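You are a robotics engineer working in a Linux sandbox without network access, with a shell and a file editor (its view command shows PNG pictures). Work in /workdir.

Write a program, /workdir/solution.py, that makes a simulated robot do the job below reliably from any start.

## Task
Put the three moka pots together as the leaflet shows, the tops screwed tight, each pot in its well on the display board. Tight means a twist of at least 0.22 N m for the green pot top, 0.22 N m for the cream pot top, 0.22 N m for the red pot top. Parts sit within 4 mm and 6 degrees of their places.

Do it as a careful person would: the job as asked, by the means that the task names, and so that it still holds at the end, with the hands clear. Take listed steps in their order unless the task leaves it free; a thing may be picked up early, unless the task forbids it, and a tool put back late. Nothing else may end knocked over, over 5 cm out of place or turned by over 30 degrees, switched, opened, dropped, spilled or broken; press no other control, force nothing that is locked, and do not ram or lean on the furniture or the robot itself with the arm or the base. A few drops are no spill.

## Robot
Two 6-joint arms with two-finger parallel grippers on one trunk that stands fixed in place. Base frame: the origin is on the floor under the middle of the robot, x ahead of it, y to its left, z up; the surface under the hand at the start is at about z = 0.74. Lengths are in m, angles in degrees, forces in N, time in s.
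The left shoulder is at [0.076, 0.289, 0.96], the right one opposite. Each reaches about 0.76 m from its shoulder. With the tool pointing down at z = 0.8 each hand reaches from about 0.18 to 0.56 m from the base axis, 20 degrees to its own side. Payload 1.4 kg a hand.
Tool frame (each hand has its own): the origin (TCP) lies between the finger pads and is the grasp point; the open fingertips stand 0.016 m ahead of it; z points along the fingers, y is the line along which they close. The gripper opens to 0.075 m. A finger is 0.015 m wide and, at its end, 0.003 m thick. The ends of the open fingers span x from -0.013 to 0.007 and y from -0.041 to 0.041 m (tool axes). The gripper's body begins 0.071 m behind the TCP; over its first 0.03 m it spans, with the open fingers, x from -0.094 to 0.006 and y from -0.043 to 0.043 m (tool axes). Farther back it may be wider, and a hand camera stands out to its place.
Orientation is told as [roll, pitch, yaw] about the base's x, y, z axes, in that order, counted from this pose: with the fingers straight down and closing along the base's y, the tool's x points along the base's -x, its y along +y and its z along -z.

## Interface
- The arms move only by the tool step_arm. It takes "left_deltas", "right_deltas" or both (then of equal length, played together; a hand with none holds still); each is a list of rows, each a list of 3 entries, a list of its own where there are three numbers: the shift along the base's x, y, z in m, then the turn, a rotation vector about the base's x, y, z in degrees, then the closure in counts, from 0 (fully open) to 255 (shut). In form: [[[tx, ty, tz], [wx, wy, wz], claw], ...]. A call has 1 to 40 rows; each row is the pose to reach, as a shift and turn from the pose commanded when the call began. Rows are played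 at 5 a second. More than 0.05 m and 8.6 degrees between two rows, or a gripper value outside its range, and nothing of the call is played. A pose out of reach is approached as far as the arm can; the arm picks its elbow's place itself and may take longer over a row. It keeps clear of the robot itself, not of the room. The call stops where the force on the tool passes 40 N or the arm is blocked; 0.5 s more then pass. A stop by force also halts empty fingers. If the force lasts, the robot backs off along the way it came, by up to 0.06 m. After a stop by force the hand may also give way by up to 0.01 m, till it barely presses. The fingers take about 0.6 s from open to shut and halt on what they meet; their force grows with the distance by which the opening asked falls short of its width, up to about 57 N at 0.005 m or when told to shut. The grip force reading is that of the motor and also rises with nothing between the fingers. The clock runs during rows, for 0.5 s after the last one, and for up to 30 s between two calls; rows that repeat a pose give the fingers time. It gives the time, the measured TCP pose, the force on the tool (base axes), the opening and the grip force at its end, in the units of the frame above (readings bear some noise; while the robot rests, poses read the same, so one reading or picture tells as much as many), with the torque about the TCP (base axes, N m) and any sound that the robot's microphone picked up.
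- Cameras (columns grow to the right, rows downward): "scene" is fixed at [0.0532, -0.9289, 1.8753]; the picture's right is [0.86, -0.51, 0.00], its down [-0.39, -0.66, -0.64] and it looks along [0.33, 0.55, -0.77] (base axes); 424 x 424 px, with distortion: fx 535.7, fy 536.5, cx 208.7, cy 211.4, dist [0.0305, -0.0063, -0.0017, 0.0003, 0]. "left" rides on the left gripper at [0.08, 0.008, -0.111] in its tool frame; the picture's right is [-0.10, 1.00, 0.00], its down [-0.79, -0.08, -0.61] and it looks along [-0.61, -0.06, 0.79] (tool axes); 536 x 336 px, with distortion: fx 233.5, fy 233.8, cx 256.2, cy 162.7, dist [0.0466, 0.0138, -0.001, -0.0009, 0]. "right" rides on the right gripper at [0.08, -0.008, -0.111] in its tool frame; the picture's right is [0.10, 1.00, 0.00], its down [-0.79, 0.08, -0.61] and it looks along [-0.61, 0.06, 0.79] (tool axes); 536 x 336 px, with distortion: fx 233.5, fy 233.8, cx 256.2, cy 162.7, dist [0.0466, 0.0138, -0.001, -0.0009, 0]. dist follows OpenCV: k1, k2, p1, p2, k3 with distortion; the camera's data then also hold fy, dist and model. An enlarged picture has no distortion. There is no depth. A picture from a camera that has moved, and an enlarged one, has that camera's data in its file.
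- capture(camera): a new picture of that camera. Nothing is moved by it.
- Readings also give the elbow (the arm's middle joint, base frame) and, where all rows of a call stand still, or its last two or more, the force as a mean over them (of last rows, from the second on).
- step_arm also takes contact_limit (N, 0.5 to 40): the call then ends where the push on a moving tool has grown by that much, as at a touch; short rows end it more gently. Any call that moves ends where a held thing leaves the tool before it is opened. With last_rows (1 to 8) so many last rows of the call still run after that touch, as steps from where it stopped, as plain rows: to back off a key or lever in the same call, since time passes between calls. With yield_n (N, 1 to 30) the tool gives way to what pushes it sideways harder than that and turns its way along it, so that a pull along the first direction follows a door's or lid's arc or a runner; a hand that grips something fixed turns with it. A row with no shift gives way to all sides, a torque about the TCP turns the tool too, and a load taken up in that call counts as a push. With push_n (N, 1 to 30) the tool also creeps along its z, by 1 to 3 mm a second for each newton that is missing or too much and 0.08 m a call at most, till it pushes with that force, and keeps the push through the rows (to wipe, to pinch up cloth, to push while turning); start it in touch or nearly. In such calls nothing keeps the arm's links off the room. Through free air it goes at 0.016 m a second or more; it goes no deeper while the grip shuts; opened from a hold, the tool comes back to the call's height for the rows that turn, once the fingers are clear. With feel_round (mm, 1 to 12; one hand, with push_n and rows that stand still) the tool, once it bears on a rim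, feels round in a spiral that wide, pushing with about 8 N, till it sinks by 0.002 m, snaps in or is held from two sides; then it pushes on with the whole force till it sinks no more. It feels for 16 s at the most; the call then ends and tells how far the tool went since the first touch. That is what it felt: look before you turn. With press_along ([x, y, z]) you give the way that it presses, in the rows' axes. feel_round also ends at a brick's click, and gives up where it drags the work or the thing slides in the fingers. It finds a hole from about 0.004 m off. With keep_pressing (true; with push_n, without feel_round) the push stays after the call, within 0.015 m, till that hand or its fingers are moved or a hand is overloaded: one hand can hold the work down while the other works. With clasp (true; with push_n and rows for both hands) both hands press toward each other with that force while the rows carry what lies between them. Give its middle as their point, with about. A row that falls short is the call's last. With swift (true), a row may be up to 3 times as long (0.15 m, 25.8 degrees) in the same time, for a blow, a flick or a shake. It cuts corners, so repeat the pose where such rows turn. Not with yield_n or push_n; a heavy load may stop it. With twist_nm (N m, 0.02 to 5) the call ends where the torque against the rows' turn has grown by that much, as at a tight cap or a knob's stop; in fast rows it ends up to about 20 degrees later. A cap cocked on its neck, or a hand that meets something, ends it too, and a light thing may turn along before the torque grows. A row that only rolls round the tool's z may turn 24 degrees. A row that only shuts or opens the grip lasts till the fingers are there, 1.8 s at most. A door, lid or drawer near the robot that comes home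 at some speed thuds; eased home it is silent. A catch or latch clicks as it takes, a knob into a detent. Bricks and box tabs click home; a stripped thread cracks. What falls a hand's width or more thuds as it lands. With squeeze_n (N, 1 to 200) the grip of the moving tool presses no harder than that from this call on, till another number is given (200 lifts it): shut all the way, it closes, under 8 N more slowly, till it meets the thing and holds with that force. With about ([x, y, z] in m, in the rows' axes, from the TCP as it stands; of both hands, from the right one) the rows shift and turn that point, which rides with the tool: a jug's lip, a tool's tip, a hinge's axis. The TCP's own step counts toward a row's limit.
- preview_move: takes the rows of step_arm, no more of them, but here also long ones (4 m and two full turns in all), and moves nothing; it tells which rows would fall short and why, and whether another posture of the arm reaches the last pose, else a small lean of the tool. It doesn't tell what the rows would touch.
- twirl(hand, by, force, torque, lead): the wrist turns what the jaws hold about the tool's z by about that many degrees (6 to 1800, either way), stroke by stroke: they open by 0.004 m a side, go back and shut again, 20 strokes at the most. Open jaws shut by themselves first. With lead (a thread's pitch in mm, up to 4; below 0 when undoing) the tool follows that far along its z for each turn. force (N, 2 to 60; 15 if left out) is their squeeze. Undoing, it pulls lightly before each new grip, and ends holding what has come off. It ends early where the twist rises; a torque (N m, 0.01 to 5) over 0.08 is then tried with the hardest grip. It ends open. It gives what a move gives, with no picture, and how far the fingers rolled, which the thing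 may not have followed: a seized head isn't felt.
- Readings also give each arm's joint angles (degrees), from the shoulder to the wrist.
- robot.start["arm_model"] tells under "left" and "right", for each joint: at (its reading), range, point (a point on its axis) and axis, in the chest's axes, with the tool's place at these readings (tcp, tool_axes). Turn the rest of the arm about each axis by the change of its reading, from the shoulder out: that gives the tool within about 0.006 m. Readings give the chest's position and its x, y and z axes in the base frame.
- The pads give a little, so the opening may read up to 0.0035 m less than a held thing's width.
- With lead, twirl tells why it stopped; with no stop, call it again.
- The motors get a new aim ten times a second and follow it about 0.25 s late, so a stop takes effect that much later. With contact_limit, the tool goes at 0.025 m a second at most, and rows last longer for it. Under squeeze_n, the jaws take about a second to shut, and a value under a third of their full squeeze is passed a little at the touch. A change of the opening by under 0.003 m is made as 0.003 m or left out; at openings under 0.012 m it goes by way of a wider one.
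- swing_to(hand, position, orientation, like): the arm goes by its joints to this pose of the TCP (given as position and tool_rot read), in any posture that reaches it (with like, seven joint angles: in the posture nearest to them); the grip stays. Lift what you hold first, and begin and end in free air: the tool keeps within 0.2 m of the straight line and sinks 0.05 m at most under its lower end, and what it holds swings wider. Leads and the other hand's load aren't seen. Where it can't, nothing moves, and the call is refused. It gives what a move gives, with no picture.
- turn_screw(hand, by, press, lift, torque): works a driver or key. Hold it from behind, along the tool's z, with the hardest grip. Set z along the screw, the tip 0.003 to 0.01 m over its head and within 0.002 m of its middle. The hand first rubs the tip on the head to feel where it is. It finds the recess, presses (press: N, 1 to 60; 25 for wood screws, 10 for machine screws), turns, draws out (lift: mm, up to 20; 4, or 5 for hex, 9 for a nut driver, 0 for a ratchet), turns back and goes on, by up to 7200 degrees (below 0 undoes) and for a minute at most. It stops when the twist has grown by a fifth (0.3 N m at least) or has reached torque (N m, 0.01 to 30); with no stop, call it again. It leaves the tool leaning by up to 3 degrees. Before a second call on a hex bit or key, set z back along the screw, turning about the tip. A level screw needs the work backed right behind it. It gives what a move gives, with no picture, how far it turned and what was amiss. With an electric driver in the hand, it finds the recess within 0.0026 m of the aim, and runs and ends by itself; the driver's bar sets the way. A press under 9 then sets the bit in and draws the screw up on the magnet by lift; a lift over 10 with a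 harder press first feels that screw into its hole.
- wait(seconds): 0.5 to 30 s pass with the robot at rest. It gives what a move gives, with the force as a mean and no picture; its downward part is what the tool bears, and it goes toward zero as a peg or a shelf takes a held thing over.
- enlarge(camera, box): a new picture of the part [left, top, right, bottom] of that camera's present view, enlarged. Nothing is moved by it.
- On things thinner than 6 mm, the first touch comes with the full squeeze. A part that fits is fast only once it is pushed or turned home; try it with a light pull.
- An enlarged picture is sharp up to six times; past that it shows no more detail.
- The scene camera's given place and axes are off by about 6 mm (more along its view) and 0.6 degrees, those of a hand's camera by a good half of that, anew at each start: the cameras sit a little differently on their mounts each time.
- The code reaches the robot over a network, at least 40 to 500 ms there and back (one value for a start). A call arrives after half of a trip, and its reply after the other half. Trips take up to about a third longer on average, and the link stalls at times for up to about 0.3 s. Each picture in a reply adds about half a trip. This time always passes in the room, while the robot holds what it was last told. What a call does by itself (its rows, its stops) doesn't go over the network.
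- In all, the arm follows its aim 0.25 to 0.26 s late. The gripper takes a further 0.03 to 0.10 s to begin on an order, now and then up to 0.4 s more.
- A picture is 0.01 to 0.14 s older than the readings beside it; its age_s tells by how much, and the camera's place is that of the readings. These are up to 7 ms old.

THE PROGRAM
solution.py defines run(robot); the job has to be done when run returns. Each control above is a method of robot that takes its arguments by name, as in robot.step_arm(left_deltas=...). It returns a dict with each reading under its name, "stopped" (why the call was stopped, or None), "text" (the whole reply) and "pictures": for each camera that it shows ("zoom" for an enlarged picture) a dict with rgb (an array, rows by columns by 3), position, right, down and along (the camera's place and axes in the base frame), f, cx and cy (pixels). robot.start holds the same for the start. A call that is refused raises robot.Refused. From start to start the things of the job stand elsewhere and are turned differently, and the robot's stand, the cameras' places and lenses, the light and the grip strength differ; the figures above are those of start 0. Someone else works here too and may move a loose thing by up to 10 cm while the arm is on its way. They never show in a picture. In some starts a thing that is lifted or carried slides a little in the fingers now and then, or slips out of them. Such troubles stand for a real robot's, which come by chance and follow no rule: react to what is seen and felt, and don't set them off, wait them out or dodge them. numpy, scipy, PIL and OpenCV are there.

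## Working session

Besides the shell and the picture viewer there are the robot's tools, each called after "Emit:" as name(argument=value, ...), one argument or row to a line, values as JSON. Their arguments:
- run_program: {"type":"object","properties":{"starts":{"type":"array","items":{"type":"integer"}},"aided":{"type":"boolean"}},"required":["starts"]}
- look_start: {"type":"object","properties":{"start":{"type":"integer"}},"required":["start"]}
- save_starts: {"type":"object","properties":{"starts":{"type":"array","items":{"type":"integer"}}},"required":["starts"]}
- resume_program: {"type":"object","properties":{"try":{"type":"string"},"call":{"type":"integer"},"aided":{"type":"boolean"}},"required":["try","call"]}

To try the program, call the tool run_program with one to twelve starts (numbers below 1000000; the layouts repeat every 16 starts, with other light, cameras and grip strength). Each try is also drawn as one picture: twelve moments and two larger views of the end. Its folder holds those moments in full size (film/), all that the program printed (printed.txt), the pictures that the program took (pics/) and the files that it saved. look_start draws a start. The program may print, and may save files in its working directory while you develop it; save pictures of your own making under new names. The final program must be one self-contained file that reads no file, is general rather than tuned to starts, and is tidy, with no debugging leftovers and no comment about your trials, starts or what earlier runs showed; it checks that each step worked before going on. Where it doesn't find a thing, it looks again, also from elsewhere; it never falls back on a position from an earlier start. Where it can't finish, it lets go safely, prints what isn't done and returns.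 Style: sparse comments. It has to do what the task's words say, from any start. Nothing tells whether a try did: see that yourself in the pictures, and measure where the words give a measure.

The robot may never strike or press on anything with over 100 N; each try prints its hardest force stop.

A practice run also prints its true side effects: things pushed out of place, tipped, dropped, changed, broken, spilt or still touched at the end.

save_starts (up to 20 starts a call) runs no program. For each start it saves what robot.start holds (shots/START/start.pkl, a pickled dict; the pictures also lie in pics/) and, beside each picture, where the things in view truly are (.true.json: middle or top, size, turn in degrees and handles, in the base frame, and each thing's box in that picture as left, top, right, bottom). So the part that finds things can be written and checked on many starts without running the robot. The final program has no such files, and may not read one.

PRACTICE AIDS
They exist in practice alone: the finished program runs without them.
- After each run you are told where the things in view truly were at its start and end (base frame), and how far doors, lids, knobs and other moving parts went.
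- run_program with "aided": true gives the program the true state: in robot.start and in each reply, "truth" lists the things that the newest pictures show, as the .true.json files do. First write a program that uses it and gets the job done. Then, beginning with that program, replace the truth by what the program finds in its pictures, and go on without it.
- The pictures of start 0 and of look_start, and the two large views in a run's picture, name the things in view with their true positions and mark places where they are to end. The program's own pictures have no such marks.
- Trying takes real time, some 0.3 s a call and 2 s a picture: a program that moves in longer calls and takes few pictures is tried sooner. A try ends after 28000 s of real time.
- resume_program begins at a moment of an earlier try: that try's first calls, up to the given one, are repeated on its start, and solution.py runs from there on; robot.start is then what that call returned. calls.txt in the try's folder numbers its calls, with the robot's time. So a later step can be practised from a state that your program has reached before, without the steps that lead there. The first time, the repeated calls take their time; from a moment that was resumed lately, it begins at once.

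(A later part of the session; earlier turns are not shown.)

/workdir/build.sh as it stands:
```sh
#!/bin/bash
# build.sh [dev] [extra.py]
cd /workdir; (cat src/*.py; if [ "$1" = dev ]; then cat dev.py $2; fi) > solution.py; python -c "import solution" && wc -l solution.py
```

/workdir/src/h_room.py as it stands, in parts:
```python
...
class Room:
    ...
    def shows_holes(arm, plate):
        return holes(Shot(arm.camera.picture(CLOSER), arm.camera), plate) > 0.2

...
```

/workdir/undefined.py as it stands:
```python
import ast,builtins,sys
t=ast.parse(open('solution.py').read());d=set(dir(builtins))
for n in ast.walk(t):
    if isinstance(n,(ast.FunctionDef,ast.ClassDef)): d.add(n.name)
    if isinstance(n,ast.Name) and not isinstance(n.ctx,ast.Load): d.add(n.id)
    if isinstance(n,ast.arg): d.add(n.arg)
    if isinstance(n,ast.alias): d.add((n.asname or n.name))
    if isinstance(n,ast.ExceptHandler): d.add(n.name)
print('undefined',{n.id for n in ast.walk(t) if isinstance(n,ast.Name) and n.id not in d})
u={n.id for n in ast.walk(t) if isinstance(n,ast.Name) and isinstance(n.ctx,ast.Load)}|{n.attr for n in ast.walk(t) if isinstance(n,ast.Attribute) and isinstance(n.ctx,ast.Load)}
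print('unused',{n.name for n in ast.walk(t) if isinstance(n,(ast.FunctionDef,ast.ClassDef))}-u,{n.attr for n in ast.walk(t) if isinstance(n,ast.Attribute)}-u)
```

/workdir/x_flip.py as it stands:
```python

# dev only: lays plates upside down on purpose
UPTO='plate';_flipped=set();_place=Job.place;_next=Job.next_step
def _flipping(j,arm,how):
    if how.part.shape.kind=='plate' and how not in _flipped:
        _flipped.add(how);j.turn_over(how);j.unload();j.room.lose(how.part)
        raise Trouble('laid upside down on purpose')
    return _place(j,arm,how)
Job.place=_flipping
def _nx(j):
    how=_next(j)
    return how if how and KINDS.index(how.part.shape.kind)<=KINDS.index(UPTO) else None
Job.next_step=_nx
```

Emit:
run_program(
  starts=[148,146,141],
  aided=true,
)

```text
start 148: the program ran to its end; ended at 770 s after 507 calls; force stops 0; side effects: none; picture: runs/038_start148/film.png
truly, at the start (base frame, m): beech display board middle [0.304, -0.147, 0.749], turned -91.0 degrees; small boiler middle [0.521, 0.077, 0.766], turned -86.0 degrees; small coffee funnel middle [0.536, -0.191, 0.768], turned -92.0 degrees; small filter plate middle [0.467, -0.029, 0.762], turned -92.0 degrees; green pot lid middle [0.396, -0.614, 0.754], turned -80.0 degrees; medium boiler middle [0.298, 0.131, 0.77], turned -48.0 degrees; medium coffee funnel middle [0.541, -0.031, 0.772], turned -92.0 degrees; medium filter plate middle [0.464, -0.108, 0.762], turned -92.0 degrees; cream pot lid middle [0.305, 0.3, 0.754], turned -180.0 degrees; large boiler middle [0.421, 0.189, 0.774], turned -88.0 degrees; large coffee funnel middle [0.538, -0.111, 0.776], turned -92.0 degrees; large filter plate middle [0.462, -0.188, 0.762], turned -92.0 degrees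; red pot lid middle [0.472, 0.332, 0.754], turned 97.0 degrees; green pot top middle [0.462, -0.324, 0.773], turned -32.0 degrees; cream pot top middle [0.316, -0.439, 0.777], turned 168.0 degrees; red pot top middle [0.536, -0.493, 0.781], turned -71.0 degrees
truly, at the end (base frame, m): beech display board middle [0.304, -0.146, 0.749], turned -91.0 degrees; small boiler middle [0.313, -0.013, 0.778], turned -112.0 degrees; small coffee funnel middle [0.312, -0.012, 0.783], turned -166.0 degrees; small filter plate middle [0.311, -0.011, 0.806], turned -9.0 degrees; green pot lid middle [0.396, -0.614, 0.754], turned -80.0 degrees; medium boiler middle [0.31, -0.143, 0.782], turned -77.0 degrees; medium coffee funnel middle [0.31, -0.143, 0.787], turned -88.0 degrees; medium filter plate middle [0.31, -0.143, 0.814], turned 78.0 degrees; cream pot lid middle [0.305, 0.3, 0.754], turned -180.0 degrees; large boiler middle [0.305, -0.276, 0.786], turned -140.0 degrees; large coffee funnel middle [0.306, -0.277, 0.791], turned -101.0 degrees; large filter plate middle [0.304, -0.276, 0.822], turned -143.0 degrees; red pot lid middle [0.472, 0.332, 0.754], turned 97.0 degrees; green pot top middle [0.462, -0.324, 0.773], turned -32.0 degrees; cream pot top middle [0.316, -0.439, 0.777], turned 168.0 degrees; red pot top middle [0.536, -0.493, 0.781], turned -71.0 degrees
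medium boiler: the medium boiler is not where it was
large plate: laid upside down on purpose
medium plate: laid upside down on purpose
small plate: laid upside down on purpose
not done: red top, cream top, green top, red lid, cream lid, green lid

start 146: the program ran to its end; ended at 710 s after 445 calls; force stops 0; side effects: none; picture: runs/038_start146/film.png
truly, at the start (base frame, m): beech display board middle [0.275, -0.024, 0.749], turned -97.0 degrees; small boiler middle [0.52, 0.265, 0.766], turned -147.0 degrees; small coffee funnel middle [0.532, -0.128, 0.762], turned -98.0 degrees; small filter plate middle [0.411, 0.06, 0.762], turned -90.0 degrees; green pot lid middle [0.323, -0.436, 0.754], turned 123.0 degrees; medium boiler middle [0.241, 0.288, 0.77], turned 76.0 degrees; medium coffee funnel middle [0.519, 0.06, 0.766], turned -94.0 degrees; medium filter plate middle [0.411, -0.02, 0.762], turned -90.0 degrees; cream pot lid middle [0.22, 0.428, 0.754], turned 100.0 degrees; large boiler middle [0.372, 0.302, 0.774], turned -81.0 degrees; large coffee funnel middle [0.485, -0.02, 0.776], turned -90.0 degrees; large filter plate middle [0.411, -0.1, 0.762], turned -90.0 degrees; red pot lid middle [0.354, 0.427, 0.754], turned -122.0 degrees; green pot top middle [0.435, -0.24, 0.773], turned -4.0 degrees; cream pot top middle [0.264, -0.3, 0.777], turned 34.0 degrees; red pot top middle [0.526, -0.374, 0.781], turned -99.0 degrees
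truly, at the end (base frame, m): beech display board middle [0.275, -0.024, 0.749], turned -97.0 degrees; small boiler middle [0.297, 0.108, 0.778], turned 178.0 degrees; small coffee funnel middle [0.297, 0.108, 0.783], turned -58.0 degrees; small filter plate middle [0.297, 0.108, 0.806], turned 74.0 degrees; green pot lid middle [0.323, -0.436, 0.754], turned 123.0 degrees; medium boiler middle [0.28, -0.019, 0.782], turned 85.0 degrees; medium coffee funnel middle [0.28, -0.019, 0.787], turned -122.0 degrees; medium filter plate middle [0.279, -0.02, 0.814], turned 103.0 degrees; cream pot lid middle [0.22, 0.428, 0.754], turned 100.0 degrees; large boiler middle [0.263, -0.153, 0.786], turned -147.0 degrees; large coffee funnel middle [0.263, -0.153, 0.791], turned -119.0 degrees; large filter plate middle [0.263, -0.153, 0.822], turned 75.0 degrees; red pot lid middle [0.354, 0.427, 0.754], turned -122.0 degrees; green pot top middle [0.435, -0.24, 0.773], turned -4.0 degrees; cream pot top middle [0.264, -0.3, 0.777], turned 34.0 degrees; red pot top middle [0.526, -0.374, 0.781], turned -99.0 degrees
large plate: laid upside down on purpose
medium plate: laid upside down on purpose
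small plate: laid upside down on purpose
not done: red top, cream top, green top, red lid, cream lid, green lid

start 141: the program ran to its end; ended at 753 s after 480 calls; force stops 0; side effects: none; picture: runs/038_start141/film.png
truly, at the start (base frame, m): beech display board middle [0.304, -0.13, 0.749], turned -92.0 degrees; small boiler middle [0.555, 0.16, 0.766], turned 80.0 degrees; small coffee funnel middle [0.516, -0.172, 0.768], turned -95.0 degrees; small filter plate middle [0.455, -0.007, 0.762], turned -95.0 degrees; green pot lid middle [0.309, -0.518, 0.754], turned -84.0 degrees; medium boiler middle [0.302, 0.351, 0.77], turned 175.0 degrees; medium coffee funnel middle [0.568, -0.015, 0.766], turned 95.0 degrees; medium filter plate middle [0.448, -0.087, 0.762], turned -95.0 degrees; cream pot lid middle [0.3, 0.158, 0.754], turned 82.0 degrees; large boiler middle [0.43, 0.16, 0.774], turned 80.0 degrees; large coffee funnel middle [0.522, -0.093, 0.776], turned -95.0 degrees; large filter plate middle [0.442, -0.167, 0.762], turned -95.0 degrees; red pot lid middle [0.46, 0.355, 0.754], turned 143.0 degrees; green pot top middle [0.509, -0.321, 0.773], turned 10.0 degrees; cream pot top middle [0.291, -0.391, 0.777], turned 7.0 degrees; red pot top middle [0.558, -0.452, 0.781], turned -26.0 degrees
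truly, at the end (base frame, m): beech display board middle [0.304, -0.13, 0.749], turned -92.0 degrees; small boiler middle [0.314, 0.004, 0.778], turned 55.0 degrees; small coffee funnel middle [0.314, 0.004, 0.783], turned 17.0 degrees; small filter plate middle [0.314, 0.005, 0.806], turned 4.0 degrees; green pot lid middle [0.309, -0.518, 0.754], turned -84.0 degrees; medium boiler middle [0.308, -0.125, 0.782], turned 104.0 degrees; medium filter plate middle [0.307, -0.126, 0.814], turned 98.0 degrees; cream pot lid middle [0.3, 0.158, 0.754], turned 82.0 degrees; large boiler middle [0.305, -0.26, 0.786], turned 35.0 degrees; large coffee funnel middle [0.305, -0.26, 0.791], turned 140.0 degrees; large filter plate middle [0.305, -0.258, 0.822], turned -138.0 degrees; red pot lid middle [0.46, 0.355, 0.754], turned 143.0 degrees; green pot top middle [0.509, -0.321, 0.773], turned 10.0 degrees; cream pot top middle [0.291, -0.391, 0.777], turned 7.0 degrees; red pot top middle [0.558, -0.452, 0.781], turned -26.0 degrees
medium boiler: the medium boiler is not where it was
large plate: laid upside down on purpose
medium plate: laid upside down on purpose
small plate: laid upside down on purpose
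not done: red top, cream top, green top, red lid, cream lid, green lid
```

```bash
cd /workdir; for s in 148 146 141; do grep "holes" runs/038_start$s/log.txt | awk '{printf $NF" "}'; tail -1 runs/038_start$s/log.txt; grep -c "NOT SEATED\|STIR" runs/038_start$s/log.txt; done; grep -A36 "PICK small plate" runs/038_start146/log.txt | cut -c1-150 | head -42
```

```text
0.87 0.04 0.91 0.92 0.72 0.05 0.83 0.65 0.09 0.64 #507 p153 t770 END cpu 129 []
0
0.89 0.03 0.82 0.65 0.03 0.71 0.48 0.04 0.48 #445 p130 t709 END cpu 109 []
0
0.76 0.08 0.91 0.81 0.64 0.04 0.80 0.53 0.14 0.53 #480 p146 t753 END cpu 125 []
0
#366 p109 t576 PICK small plate left tilt 0 yaw -35 cost 0
#369 p110 t587   see 0.76 1.00 small plate [ 406.3   54.   758. ] tilt 0.0 | err [-4.7 -6.  -0. ] tilt 0 yaw -90 
#372 p111 t590   see 0.77 1.00 small plate [ 406.3   54.   758. ] tilt 0.0 | err [-4.7 -6.   0. ] tilt 0 yaw -90 
#373 p111 t592   creep miss [ 1.   0.8 -0.4] l lag [ 2.   1.3  2.1] -0.1 F [ 3.7 -1.9  1.8] Tz 0.03 gap 65.2
#374 p111 t593   creep miss [ 0.6 -0.2  0.4] l lag [ 2.5  1.1  2.5] -0.2 F [ 0.3  0.1  1.9] Tz -0.02 gap 65.2
#375 p111 t595   hold -0.9 l lag [ 2.3  1.4  1.7] -0.1 F [-4.3  3.3  1.2] Tz -0.02 gap 44.3
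#377 p112 t596   holes 0.48
#377 p112 t596 EVENT turn over
#379 p113 t601   see 0.69 0.84 small plate [  310.9    11.7  1055.2] tilt 89.3 | err [-6.1 -8.3 30.2] tilt 89 yaw -11 slid [ 1.1  0.1  0.9 -0.5 -1.4]
#382 p114 t608   see 0.67 1.00 small plate [  312.2    20.6  1055.2] tilt 90.3 | err [-4.8  0.6 30.2] tilt 89 yaw -11 slid [   0.6   -0.4   -1.3 -104.
#383 p114 t611   creep miss [-2.8 -0.8 -2.6] r lag [-1.3 -0.7 -3.4] 0.4 F [-3.1 -2.  -0.7] Tz 0.05 gap 65.2
#384 p114 t612   creep miss [ 0.   0.9  2.1] r lag [-1.2  0.2 -1.3] 0.5 F [-3.1 -2.9  0.1] Tz 0.01 gap 65.2
#385 p115 t612   see 0.64 1.00 small plate [  312.3    20.7  1055.2] tilt 90.5 | err [-4.7  0.7 30.2] tilt 89 yaw -11 slid [   0.6   -0.4   -1.2 -104.
#386 p115 t614   creep miss [-0.7 -1.5 -1.4] r lag [-2.2 -1.5 -2.6] 0.6 F [-2.7 -2.5  0.4] Tz 0.03 gap 65.2
#387 p115 t615   creep miss [ 0.5  0.3  1.2] r lag [-1.7 -1.2 -1.3] 0.5 F [-3.  -3.4 -0.4] Tz 0.05 gap 65.2
#388 p115 t617   hold -0.9 r lag [-1.1 -0.7 -1.4] 0.4 F [-0.1  0.6 -0.2] Tz 0.06 gap 44.3
#390 p115 t621 EVENT set down
#390 p115 t621  put (array([ 365., -340.,  740.]), 0) yaw -7
#396 p115 t637 TROUBLE in mount laid upside down on purpose
#396 p115 t637 RECOVER
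#398 p115 t639 FIND [ 367.4 -335.2  740.8]
#406 p119 t645 retrieve True small plate [ 363.7 -339.4  742.2] tilt 0.9 | err [-7.3 -5.4  2.2] tilt 180 yaw -43
#406 p119 t645 scores 0.80 d12 t0; 0.77 d8 t0; 0.30 d93 t0;
#406 p119 t645 PICK small plate right tilt 0 yaw -17 cost 12
#408 p120 t653   see 0.96 1.00 small plate [ 364.  -339.4  742. ] tilt 1.0 | err [-7.  -5.4  2. ] tilt 180 yaw -43 
#411 p121 t656   see 0.90 1.00 small plate [ 364.3 -339.3  741.3] tilt 0.5 | err [-6.7 -5.3  1.3] tilt 180 yaw -43 
#412 p121 t658   creep miss [ 0.2 -1.4 -0.8] r lag [-0.1 -1.5 -0.5] -0.3 F [-4.7  1.1  1.7] Tz -0.03 gap 65.2
#413 p121 t659   creep miss [ 0.   0.2  0.6] r lag [-0.1 -1.3  0. ] -0.0 F [ 0.2 -1.   2.7] Tz 0.08 gap 65.2
#414 p121 t661   hold -0.9 r lag [ 0.3 -1.4 -1.1] -0.0 F [ 0.2 -0.3 -1.1] Tz 0.04 gap 44.3
#416 p122 t662   holes 0.04
#416 p122 t662 EVENT turn over
#419 p123 t668   see 0.50 0.85 small plate [ 292.5  -18.6 1060.5] tilt 89.2 | err [-9.5  0.4 28.5] tilt 91 yaw 10 slid [ 1.6  0.1 -2.  -0.1 -0.3]
#422 p124 t674   see 0.71 1.00 small plate [ 295.   -27.  1060.7] tilt 90.3 | err [-7.  -8.  28.7] tilt 91 yaw 10 slid [  1.   -0.2  -4.2 -53.6 171.5]
#423 p124 t677   creep miss [-0.8  0.3  0.9] l lag [ 0.6  2.6  0.3] -0.1 F [-2.   2.4 -2.4] Tz -0.04 gap 65.2
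#424 p124 t678   creep miss [-0.6 -0.4 -1.1] l lag [ 0.1  2.1 -0.9] -0.1 F [-3.   3.  -1.5] Tz -0.04 gap 65.2
#425 p125 t678   see 0.73 1.00 small plate [ 294.1  -26.8 1060.9] tilt 89.8 | err [-7.9 -7.8 28.9] tilt 91 yaw 10 slid [  0.9  -0.2  -4.1 -53.6 171.3]
#426 p125 t680   creep miss [-0.  -0.2 -0.2] l lag [ 0.1  2.  -1.2] -0.2 F [-3.2  3.5 -1. ] Tz -0.05 gap 65.2
#427 p125 t681   creep miss [ 0.2 -0.   0.3] l lag [ 0.3  2.  -1. ] -0.2 F [-2.4  3.3 -1.1] Tz 0.00 gap 65.2
#428 p125 t683   hold -0.6 l lag [ 1.2  1.9 -0.9] -0.1 F [-2.8  2.   0. ] Tz -0.04 gap 44.6
#431 p126 t687   holes 0.48
#431 p126 t687  put None yaw -40
#434 p127 t695   see 0.60 0.82 small plate [ 232.2   26.7  897.8] tilt 0.9 | err [-4.8 -5.3  0.8] tilt 1 yaw 74 slid [ 0.4 -0.6 -1.1  1.  -0.7]
```

```bash
cd /workdir && sed -i 's/plate) > 0.2$/plate) > 0.25/' src/h_room.py && grep -n "> 0.25" src/h_room.py; for r in 022_start43 023_start53 025_start67 026_start70 028_start100 028_start101 029_start103 032_start130 033_start132 036_start145 036_start149; do [ -f runs/$r/log.txt ] && { echo $r; grep -B6 -A5 "EVENT.*left the tool" runs/$r/log.txt | grep "hold\|EVENT\|FIND\|retrieve\| see" | tail -5 | cut -c1-110; }; done
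```

```text
116:                if contrast > 0.25:
126:            return thing in sights and sights[thing].share > 0.25 and not sights[thing].credible
139:        return holes(Shot(arm.camera.picture(CLOSER), arm.camera), plate) > 0.25
022_start43
#131 p48 t211   see 0.66 0.93 large funnel [ 357.  -172.9  765.1] tilt 6.4 | err [ 5.   6.1  5.1] tilt 7 yaw -
#134 p49 t214   see 0.87 0.93 large funnel [ 356.9 -173.4  765.2] tilt 6.5 | err [ 4.9  5.6  5.2] tilt 7 yaw -
#137 p49 t220   hold -1.2 r lag [ 0.2 -0.5  0.9] 0.1 F [ 2.7  1.7  2.1] Tz 0.00 gap 57.8
#138 p49 t221 EVENT {'stopped': 'stopped in row 3 (right hand): the held thing left the tool; the commanded po
#140 p49 t224 FIND large funnel
023_start53
#64 p30 t124   see 0.93 1.00 medium boiler [ 306.8  143.7  739.8] tilt 0.0 yaw -0 | err [  0.8 -14.3  -0.2] ti
#67 p30 t129   hold -0.4 l lag [ 0.   0.5  0.7] 0.2 F [-1.2 -0.3  3. ] Tz -0.03 gap 53.6
#70 p30 t134 EVENT {'stopped': 'stopped in row 4 (left hand): the held thing left the tool; the commanded pose
#72 p30 t137 FIND medium boiler
025_start67
#182 p68 t382   see 0.83 1.00 small boiler [ 439.6  249.7  773.3] tilt 101.7 yaw -146 | err [ 18.6  26.7  49.3
#185 p68 t390   hold -0.9 l lag [-0.   0.6  0.4] -0.1 F [ 0.2  0.4 -0.4] Tz 0.01 gap 46.1
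#187 p68 t395 EVENT {'stopped': 'stopped in row 11 (left hand): the held thing left the tool; the commanded po
#188 p68 t397 FIND [ 322.   206.3  740. ]
#205 p76 t421 retrieve True small boiler [ 359.7  270.1  772.4] tilt 102.3 yaw -136 | err [ 14.7  30.1  53.4] 
026_start70
#728 p183 t1143   see 0.88 1.00 red lid [ 469.5  302.9  739.7] tilt 0.3 | err [-0.5 -0.1 -0.3] tilt 0 yaw -66 
#731 p183 t1148   hold -1.3 l lag [-0.1  1.4  0.7] -0.0 F [ 0.7  0.3 -0.1] Tz 0.03 gap 14.7
#732 p183 t1149 EVENT {'stopped': 'stopped in row 3 (left hand): the held thing left the tool; the commanded p
#735 p184 t1155   see 1.00 1.00 cream lid [ 348.7  310.5  740.5] tilt 0.1 | err [ 0.7 -0.5  0.5] tilt 0 yaw 3 
#738 p185 t1157   see 0.97 1.00 cream lid [ 348.7  310.5  740.5] tilt 0.1 | err [ 0.7 -0.5  0.5] tilt 0 yaw 3 
029_start103
#64 p30 t124   see 0.90 1.00 medium boiler [ 341.1  284.9  739.8] tilt 0.0 yaw 0 | err [-2.9 -1.1 -0.2] tilt 0
#67 p30 t130   hold -0.9 l lag [-0.  -0.6  1.5] 0.1 F [ 3.8  0.   2.5] Tz -0.01 gap 53.1
#68 p30 t132 EVENT {'stopped': 'stopped in row 3 (left hand): the held thing left the tool; the commanded pose
#70 p30 t135 FIND [ 340.1  285.1  740. ]
#91 p38 t160 retrieve True medium boiler [ 346.2  277.4  738.6] tilt 0.1 yaw 0 | err [-1.8 -0.6 -1.4] tilt 0 y
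032_start130
#126 p49 t225   hold -0.5 l lag [-0.7  0.4  1.6] -0.0 F [ 0.9  0.   1.9] Tz 0.00 gap 46.5
#129 p50 t229   see 0.59 0.77 small boiler [ 356.8  169.2  848.8] tilt 2.0 yaw -34 slid [-0.9 -0.   0.  -0.8 -
#130 p50 t232 EVENT {'stopped': 'stopped in row 3 (left hand): the held thing left the tool; the commanded pos
#132 p50 t235 FIND [ 294.2   91.3  740. ]
#149 p58 t257 retrieve True small boiler [ 296.6   89.5  751.8] tilt 0.4 yaw -0
033_start132
#614 p145 t1098   see 1.02 1.00 cream lid [ 314.6  309.2  740.5] tilt 0.1 
#617 p145 t1105   hold -1.1 l lag [ 0.  -0.   0.9] 0.0 F [-0.4  0.2  0.1] Tz -0.04 gap 14.9
#618 p145 t1107 EVENT {'stopped': 'stopped in row 3 (left hand): the held thing left the tool; the commanded p
#620 p145 t1109 FIND [ 313.3  308.9  740. ]
#632 p149 t1120 retrieve True cream lid [ 315.1  306.7  742. ] tilt 0.6
036_start145
#218 p74 t321   see 0.84 1.00 medium plate [470.1 -68.7 758. ] tilt 0.0 
#221 p74 t326   hold -1.1 r lag [-0.9  0.2  0.4] 0.2 F [-0.3 -0.5  1.5] Tz -0.01 gap 51.1
#223 p74 t330 EVENT {'stopped': 'stopped in row 8 (right hand): the held thing left the tool; the commanded po
#225 p74 t332 FIND [414.5 -94.  740. ]
#242 p82 t350 retrieve True medium plate [402.8 -91.4 740.7] tilt 0.9
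036_start149
#230 p77 t312   see 0.78 1.00 small plate [470.5 -44.5 758.1] tilt 0.0 
#233 p77 t317   hold -1.2 r lag [-0.4 -1.2  0.7] -0.1 F [ 0.7  0.3  0. ] Tz -0.03 gap 44.0
#235 p77 t321 EVENT {'stopped': 'stopped in row 5 (right hand): the held thing left the tool; the commanded po
#237 p77 t323 FIND [443.  -38.7 740. ]
#254 p85 t340 retrieve True small plate [419.6 -13.4 742.9] tilt 1.0
```

```bash
cd /workdir && ./build.sh && cp solution.py tmp/final_candidate2.py && awk 'length>120' solution.py && ./build.sh dev && python undefined.py
```

```text
1901 solution.py
2010 solution.py
undefined set()
unused {'__getattr__'} {'told'}
```

Emit:
run_program(
  starts=[149,150,151,152,153,154],
)

```text
start 149: the program ran to its end; ended at 1064 s after 662 calls; force stops 0; side effects: none; picture: runs/039_start149/film.png
truly, at the start (base frame, m): beech display board middle [0.335, -0.11, 0.749], turned -85.0 degrees; small boiler middle [0.465, 0.115, 0.766], turned -94.0 degrees; small coffee funnel middle [0.562, -0.204, 0.762], turned -66.0 degrees; small filter plate middle [0.461, -0.04, 0.762], turned -90.0 degrees; green pot lid middle [0.283, -0.395, 0.754], turned -14.0 degrees; medium boiler middle [0.306, 0.158, 0.77], turned -88.0 degrees; medium coffee funnel middle [0.562, -0.096, 0.766], turned -107.0 degrees; medium filter plate middle [0.461, -0.12, 0.762], turned -90.0 degrees; cream pot lid middle [0.301, 0.278, 0.754], turned -52.0 degrees; large boiler middle [0.432, 0.234, 0.774], turned 164.0 degrees; large coffee funnel middle [0.575, 0.161, 0.77], turned 96.0 degrees; large filter plate middle [0.461, -0.2, 0.762], turned -90.0 degrees; red pot lid middle [0.574, 0.328, 0.754], turned 96.0 degrees; green pot top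 middle [0.535, -0.319, 0.773], turned -51.0 degrees; cream pot top middle [0.401, -0.441, 0.777], turned 65.0 degrees; red pot top middle [0.547, -0.458, 0.781], turned -94.0 degrees
truly, at the end (base frame, m): beech display board middle [0.334, -0.109, 0.749], turned -85.0 degrees; small boiler middle [0.326, 0.026, 0.778], turned 138.0 degrees; green pot lid middle [0.326, 0.025, 0.869], turned 58.0 degrees; medium boiler middle [0.34, -0.104, 0.782], turned 68.0 degrees; cream pot lid middle [0.34, -0.103, 0.885], turned -68.0 degrees; large boiler middle [0.352, -0.238, 0.786], turned 126.0 degrees; red pot lid middle [0.353, -0.238, 0.901], turned 33.0 degrees; green pot top middle [0.327, 0.015, 0.827], turned -84.0 degrees; cream pot top middle [0.341, -0.115, 0.839], turned -85.0 degrees; red pot top middle [0.353, -0.249, 0.851], turned -82.0 degrees
small boiler: the small boiler is not where it was
small boiler: stopped in row 4 (left hand): the held thing left the tool; the commanded pose is now the measured one
all three pots are put together

start 150: the program ran to its end; ended at 991 s after 655 calls; force stops 0; side effects: none; picture: runs/039_start150/film.png
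truly, at the start (base frame, m): beech display board middle [0.338, -0.11, 0.749], turned -89.0 degrees; small boiler middle [0.457, 0.161, 0.766], turned 128.0 degrees; small coffee funnel middle [0.569, -0.225, 0.762], turned -39.0 degrees; small filter plate middle [0.461, -0.04, 0.762], turned -90.0 degrees; green pot lid middle [0.311, -0.55, 0.754], turned -67.0 degrees; medium boiler middle [0.341, 0.149, 0.77], turned -31.0 degrees; medium coffee funnel middle [0.572, -0.033, 0.766], turned -175.0 degrees; medium filter plate middle [0.461, -0.12, 0.762], turned -90.0 degrees; cream pot lid middle [0.348, 0.311, 0.754], turned 3.0 degrees; large boiler middle [0.631, 0.213, 0.774], turned 80.0 degrees; large coffee funnel middle [0.535, -0.12, 0.776], turned -90.0 degrees; large filter plate middle [0.461, -0.2, 0.762], turned -90.0 degrees; red pot lid middle [0.47, 0.303, 0.754], turned -66.0 degrees; green pot top middle [0.529, -0.336, 0.773], turned -4.0 degrees; cream pot top middle [0.329, -0.418, 0.777], turned 0.0 degrees; red pot top middle [0.455, -0.533, 0.781], turned 27.0 degrees
truly, at the end (base frame, m): beech display board middle [0.337, -0.11, 0.749], turned -89.0 degrees; small boiler middle [0.34, 0.026, 0.778], turned -9.0 degrees; green pot lid middle [0.34, 0.026, 0.869], turned -62.0 degrees; medium boiler middle [0.341, -0.104, 0.782], turned -70.0 degrees; cream pot lid middle [0.342, -0.103, 0.885], turned -55.0 degrees; large boiler middle [0.343, -0.241, 0.786], turned -16.0 degrees; red pot lid middle [0.343, -0.241, 0.901], turned -130.0 degrees; green pot top middle [0.341, 0.016, 0.827], turned -88.0 degrees; cream pot top middle [0.341, -0.115, 0.839], turned -91.0 degrees; red pot top middle [0.344, -0.252, 0.851], turned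 -88.0 degrees
all three pots are put together

start 151: the program ran to its end; ended at 1010 s after 639 calls; force stops 0; side effects: none; picture: runs/039_start151/film.png
truly, at the start (base frame, m): beech display board middle [0.275, -0.072, 0.749], turned -94.0 degrees; small boiler middle [0.43, 0.15, 0.766], turned -70.0 degrees; small coffee funnel middle [0.479, -0.171, 0.768], turned -99.0 degrees; small filter plate middle [0.431, -0.001, 0.762], turned -99.0 degrees; green pot lid middle [0.257, -0.494, 0.754], turned 106.0 degrees; medium boiler middle [0.344, 0.286, 0.77], turned 150.0 degrees; medium coffee funnel middle [0.536, 0.084, 0.766], turned 102.0 degrees; medium filter plate middle [0.418, -0.08, 0.762], turned -99.0 degrees; cream pot lid middle [0.301, 0.397, 0.754], turned 118.0 degrees; large boiler middle [0.473, 0.315, 0.774], turned 108.0 degrees; large coffee funnel middle [0.541, 0.167, 0.77], turned -164.0 degrees; large filter plate middle [0.406, -0.159, 0.762], turned -99.0 degrees; red pot lid middle [0.441, 0.436, 0.754], turned 72.0 degrees; green pot top middle [0.394, -0.516, 0.773], turned -111.0 degrees; cream pot top middle [0.308, -0.375, 0.777], turned -180.0 degrees; red pot top middle [0.465, -0.3, 0.781], turned -1.0 degrees
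truly, at the end (base frame, m): beech display board middle [0.274, -0.073, 0.749], turned -95.0 degrees; small boiler middle [0.289, 0.061, 0.778], turned -135.0 degrees; green pot lid middle [0.288, 0.061, 0.869], turned 124.0 degrees; medium boiler middle [0.28, -0.068, 0.782], turned 150.0 degrees; cream pot lid middle [0.28, -0.069, 0.885], turned 139.0 degrees; large boiler middle [0.268, -0.203, 0.786], turned -45.0 degrees; red pot lid middle [0.269, -0.203, 0.901], turned -14.0 degrees; green pot top middle [0.288, 0.05, 0.827], turned -93.0 degrees; cream pot top middle [0.279, -0.079, 0.839], turned -93.0 degrees; red pot top middle [0.267, -0.214, 0.851], turned -93.0 degrees
all three pots are put together

start 152: the program ran to its end; ended at 1071 s after 621 calls; force stops 0; side effects: none; picture: runs/039_start152/film.png
truly, at the start (base frame, m): beech display board middle [0.291, -0.014, 0.749], turned -87.0 degrees; small boiler middle [0.372, 0.41, 0.766], turned 55.0 degrees; small coffee funnel middle [0.485, -0.1, 0.768], turned -90.0 degrees; small filter plate middle [0.411, 0.06, 0.762], turned -90.0 degrees; green pot lid middle [0.273, -0.433, 0.754], turned 165.0 degrees; medium boiler middle [0.244, 0.25, 0.77], turned -93.0 degrees; medium coffee funnel middle [0.485, 0.06, 0.772], turned -90.0 degrees; medium filter plate middle [0.411, -0.02, 0.762], turned -90.0 degrees; cream pot lid middle [0.255, 0.428, 0.754], turned 18.0 degrees; large boiler middle [0.37, 0.276, 0.774], turned -106.0 degrees; large coffee funnel middle [0.509, 0.182, 0.77], turned 100.0 degrees; large filter plate middle [0.411, -0.1, 0.762], turned -90.0 degrees; red pot lid middle [0.628, 0.324, 0.754], turned -149.0 degrees; green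 pot top middle [0.439, -0.204, 0.773], turned 13.0 degrees; cream pot top middle [0.29, -0.331, 0.777], turned 11.0 degrees; red pot top middle [0.457, -0.366, 0.781], turned -68.0 degrees
truly, at the end (base frame, m): beech display board middle [0.29, -0.014, 0.749], turned -87.0 degrees; small boiler middle [0.288, 0.12, 0.778], turned -117.0 degrees; green pot lid middle [0.287, 0.121, 0.869], turned -121.0 degrees; medium boiler middle [0.295, -0.009, 0.782], turned 141.0 degrees; cream pot lid middle [0.295, -0.009, 0.885], turned -87.0 degrees; large boiler middle [0.302, -0.145, 0.786], turned 166.0 degrees; red pot lid middle [0.302, -0.146, 0.901], turned 146.0 degrees; green pot top middle [0.289, 0.109, 0.827], turned -86.0 degrees; cream pot top middle [0.295, -0.02, 0.839], turned -89.0 degrees; red pot top middle [0.302, -0.156, 0.851], turned -86.0 degrees
green lid: stopped in row 17 (right hand): the held thing left the tool; the commanded pose is now the measured one
all three pots are put together

start 153: the program ran to its end; ended at 1213 s after 624 calls; force stops 0; side effects: none; picture: runs/039_start153/film.png
truly, at the start (base frame, m): beech display board middle [0.247, 0.083, 0.749], turned -93.0 degrees; small boiler middle [0.573, 0.256, 0.766], turned 17.0 degrees; small coffee funnel middle [0.504, -0.092, 0.768], turned -86.0 degrees; small filter plate middle [0.419, 0.063, 0.762], turned -86.0 degrees; green pot lid middle [0.247, -0.44, 0.754], turned 3.0 degrees; medium boiler middle [0.334, 0.386, 0.77], turned -178.0 degrees; medium coffee funnel middle [0.493, 0.068, 0.772], turned -86.0 degrees; medium filter plate middle [0.424, -0.017, 0.762], turned -86.0 degrees; cream pot lid middle [0.223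, 0.388, 0.754], turned -76.0 degrees; large boiler middle [0.412, 0.249, 0.774], turned 157.0 degrees; large coffee funnel middle [0.498, -0.012, 0.776], turned -86.0 degrees; large filter plate middle [0.43, -0.097, 0.762], turned -86.0 degrees; red pot lid middle [0.478, 0.368, 0.754], turned -22.0 degrees; green pot top middle [0.447, -0.245, 0.773], turned 3.0 degrees; cream pot top middle [0.261, -0.237, 0.777], turned 13.0 degrees; red pot top middle [0.398, -0.416, 0.781], turned 140.0 degrees
truly, at the end (base frame, m): beech display board middle [0.246, 0.083, 0.749], turned -93.0 degrees; small boiler middle [0.26, 0.217, 0.778], turned 132.0 degrees; green pot lid middle [0.261, 0.216, 0.869], turned 151.0 degrees; medium boiler middle [0.251, 0.087, 0.782], turned 73.0 degrees; cream pot lid middle [0.251, 0.087, 0.885], turned 167.0 degrees; large boiler middle [0.243, -0.047, 0.786], turned -174.0 degrees; red pot lid middle [0.243, -0.047, 0.901], turned -84.0 degrees; green pot top middle [0.26, 0.206, 0.827], turned -91.0 degrees; cream pot top middle [0.25, 0.076, 0.839], turned -92.0 degrees; red pot top middle [0.243, -0.057, 0.851], turned -91.0 degrees
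all three pots are put together

start 154: the program ran to its end; ended at 1394 s after 845 calls; force stops 0; side effects: none; picture: runs/039_start154/film.png
truly, at the start (base frame, m): beech display board middle [0.316, -0.137, 0.749], turned 93.0 degrees; small boiler middle [0.475, 0.18, 0.766], turned 158.0 degrees; small coffee funnel middle [0.53, -0.127, 0.768], turned -83.0 degrees; small filter plate middle [0.436, 0.022, 0.762], turned -83.0 degrees; green pot lid middle [0.427, -0.495, 0.754], turned -40.0 degrees; medium boiler middle [0.67, 0.159, 0.77], turned 126.0 degrees; medium coffee funnel middle [0.509, 0.032, 0.772], turned -83.0 degrees; medium filter plate middle [0.446, -0.057, 0.762], turned -83.0 degrees; cream pot lid middle [0.325, 0.319, 0.754], turned -42.0 degrees; large boiler middle [0.282, 0.183, 0.774], turned 113.0 degrees; large coffee funnel middle [0.519, -0.048, 0.776], turned -83.0 degrees; large filter plate middle [0.456, -0.136, 0.762], turned -83.0 degrees; red pot lid middle [0.449, 0.329, 0.754], turned -178.0 degrees; green pot top middle [0.483, -0.307, 0.773], turned -171.0 degrees; cream pot top middle [0.307, -0.388, 0.777], turned -174.0 degrees; red pot top middle [0.575, -0.464, 0.781], turned -75.0 degrees
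truly, at the end (base frame, m): beech display board middle [0.315, -0.138, 0.749], turned 93.0 degrees; small boiler middle [0.317, -0.275, 0.778], turned 119.0 degrees; small coffee funnel middle [0.317, -0.274, 0.783], turned -95.0 degrees; small filter plate middle [0.234, -0.207, 0.744], turned 15.0 degrees; green pot lid middle [0.427, -0.495, 0.754], turned -40.0 degrees; medium boiler middle [0.311, -0.145, 0.782], turned 89.0 degrees; medium filter plate middle [0.324, -0.155, 0.817], turned -7.0 degrees; cream pot lid middle [0.325, 0.319, 0.754], turned -42.0 degrees; large boiler middle [0.305, -0.01, 0.786], turned -139.0 degrees; red pot lid middle [0.305, -0.008, 0.901], turned 128.0 degrees; green pot top middle [0.483, -0.307, 0.773], turned -171.0 degrees; cream pot top middle [0.306, -0.153, 0.856], turned -87.0 degrees; red pot top middle [0.305, 0.001, 0.851], turned 93.0 degrees; beech parts rack middle [0.477, -0.053, 0.75], turned -83.0 degrees
medium boiler: the fingers missed the medium boiler
small plate: stopped in row 10 (right hand): the held thing left the tool; the commanded pose is now the measured one
small plate: the fingers missed the small plate
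small plate: no way was found to take the small plate
small plate: no way was found to take the small plate
cream top: the cream top is not where it was
cream top: the cream top was not found
cream top: the cream top was not found
cream top: the cream top was not found
small plate: no way was found to take the small plate
small plate: no way was found to take the small plate
cream top: the cream top was not found
cream top: the cream top was not found
n(_S)
         ~~~~^^^^
  File "solution.py", line 1897, in run
    stage()
    ~~~~~^^
  File "solution.py", line 1880, in work
    self.recover(self.worker, how)
    ~~~~~~~~~~~~^^^^^^^^^^^^^^^^^^
  File "solution.py", line 1938, in g
    if before: before(*a,**k)
               ~~~~~~^^^^^^^^
  File "solution.py", line 1970, in _recov
    if sum(_rc.values())>_limit[1]: raise RuntimeError('dev abort')
                                    ^^^^^^^^^^^^^^^^^^^^^^^^^^^^^^^
RuntimeError: dev abort
```

```bash
cd /workdir && wc -l src/*.py && ls runs | tail -20
```

```text
   91 src/a_geom.py
  178 src/b_shapes.py
   37 src/b_shapes2.py
  136 src/c_view.py
  242 src/d_model.py
  111 src/e_camera.py
  128 src/f_arm.py
  224 src/g_find.py
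  156 src/h_room.py
  243 src/i_plan.py
  355 src/j_job.py
 1901 total
034_start143
034_start144
036_start141
036_start145
036_start146
036_start147
036_start148
036_start149
037_start141
037_start146
037_start149
038_start141
038_start146
038_start148
039_start149
039_start150
039_start151
039_start152
039_start153
039_start154
```

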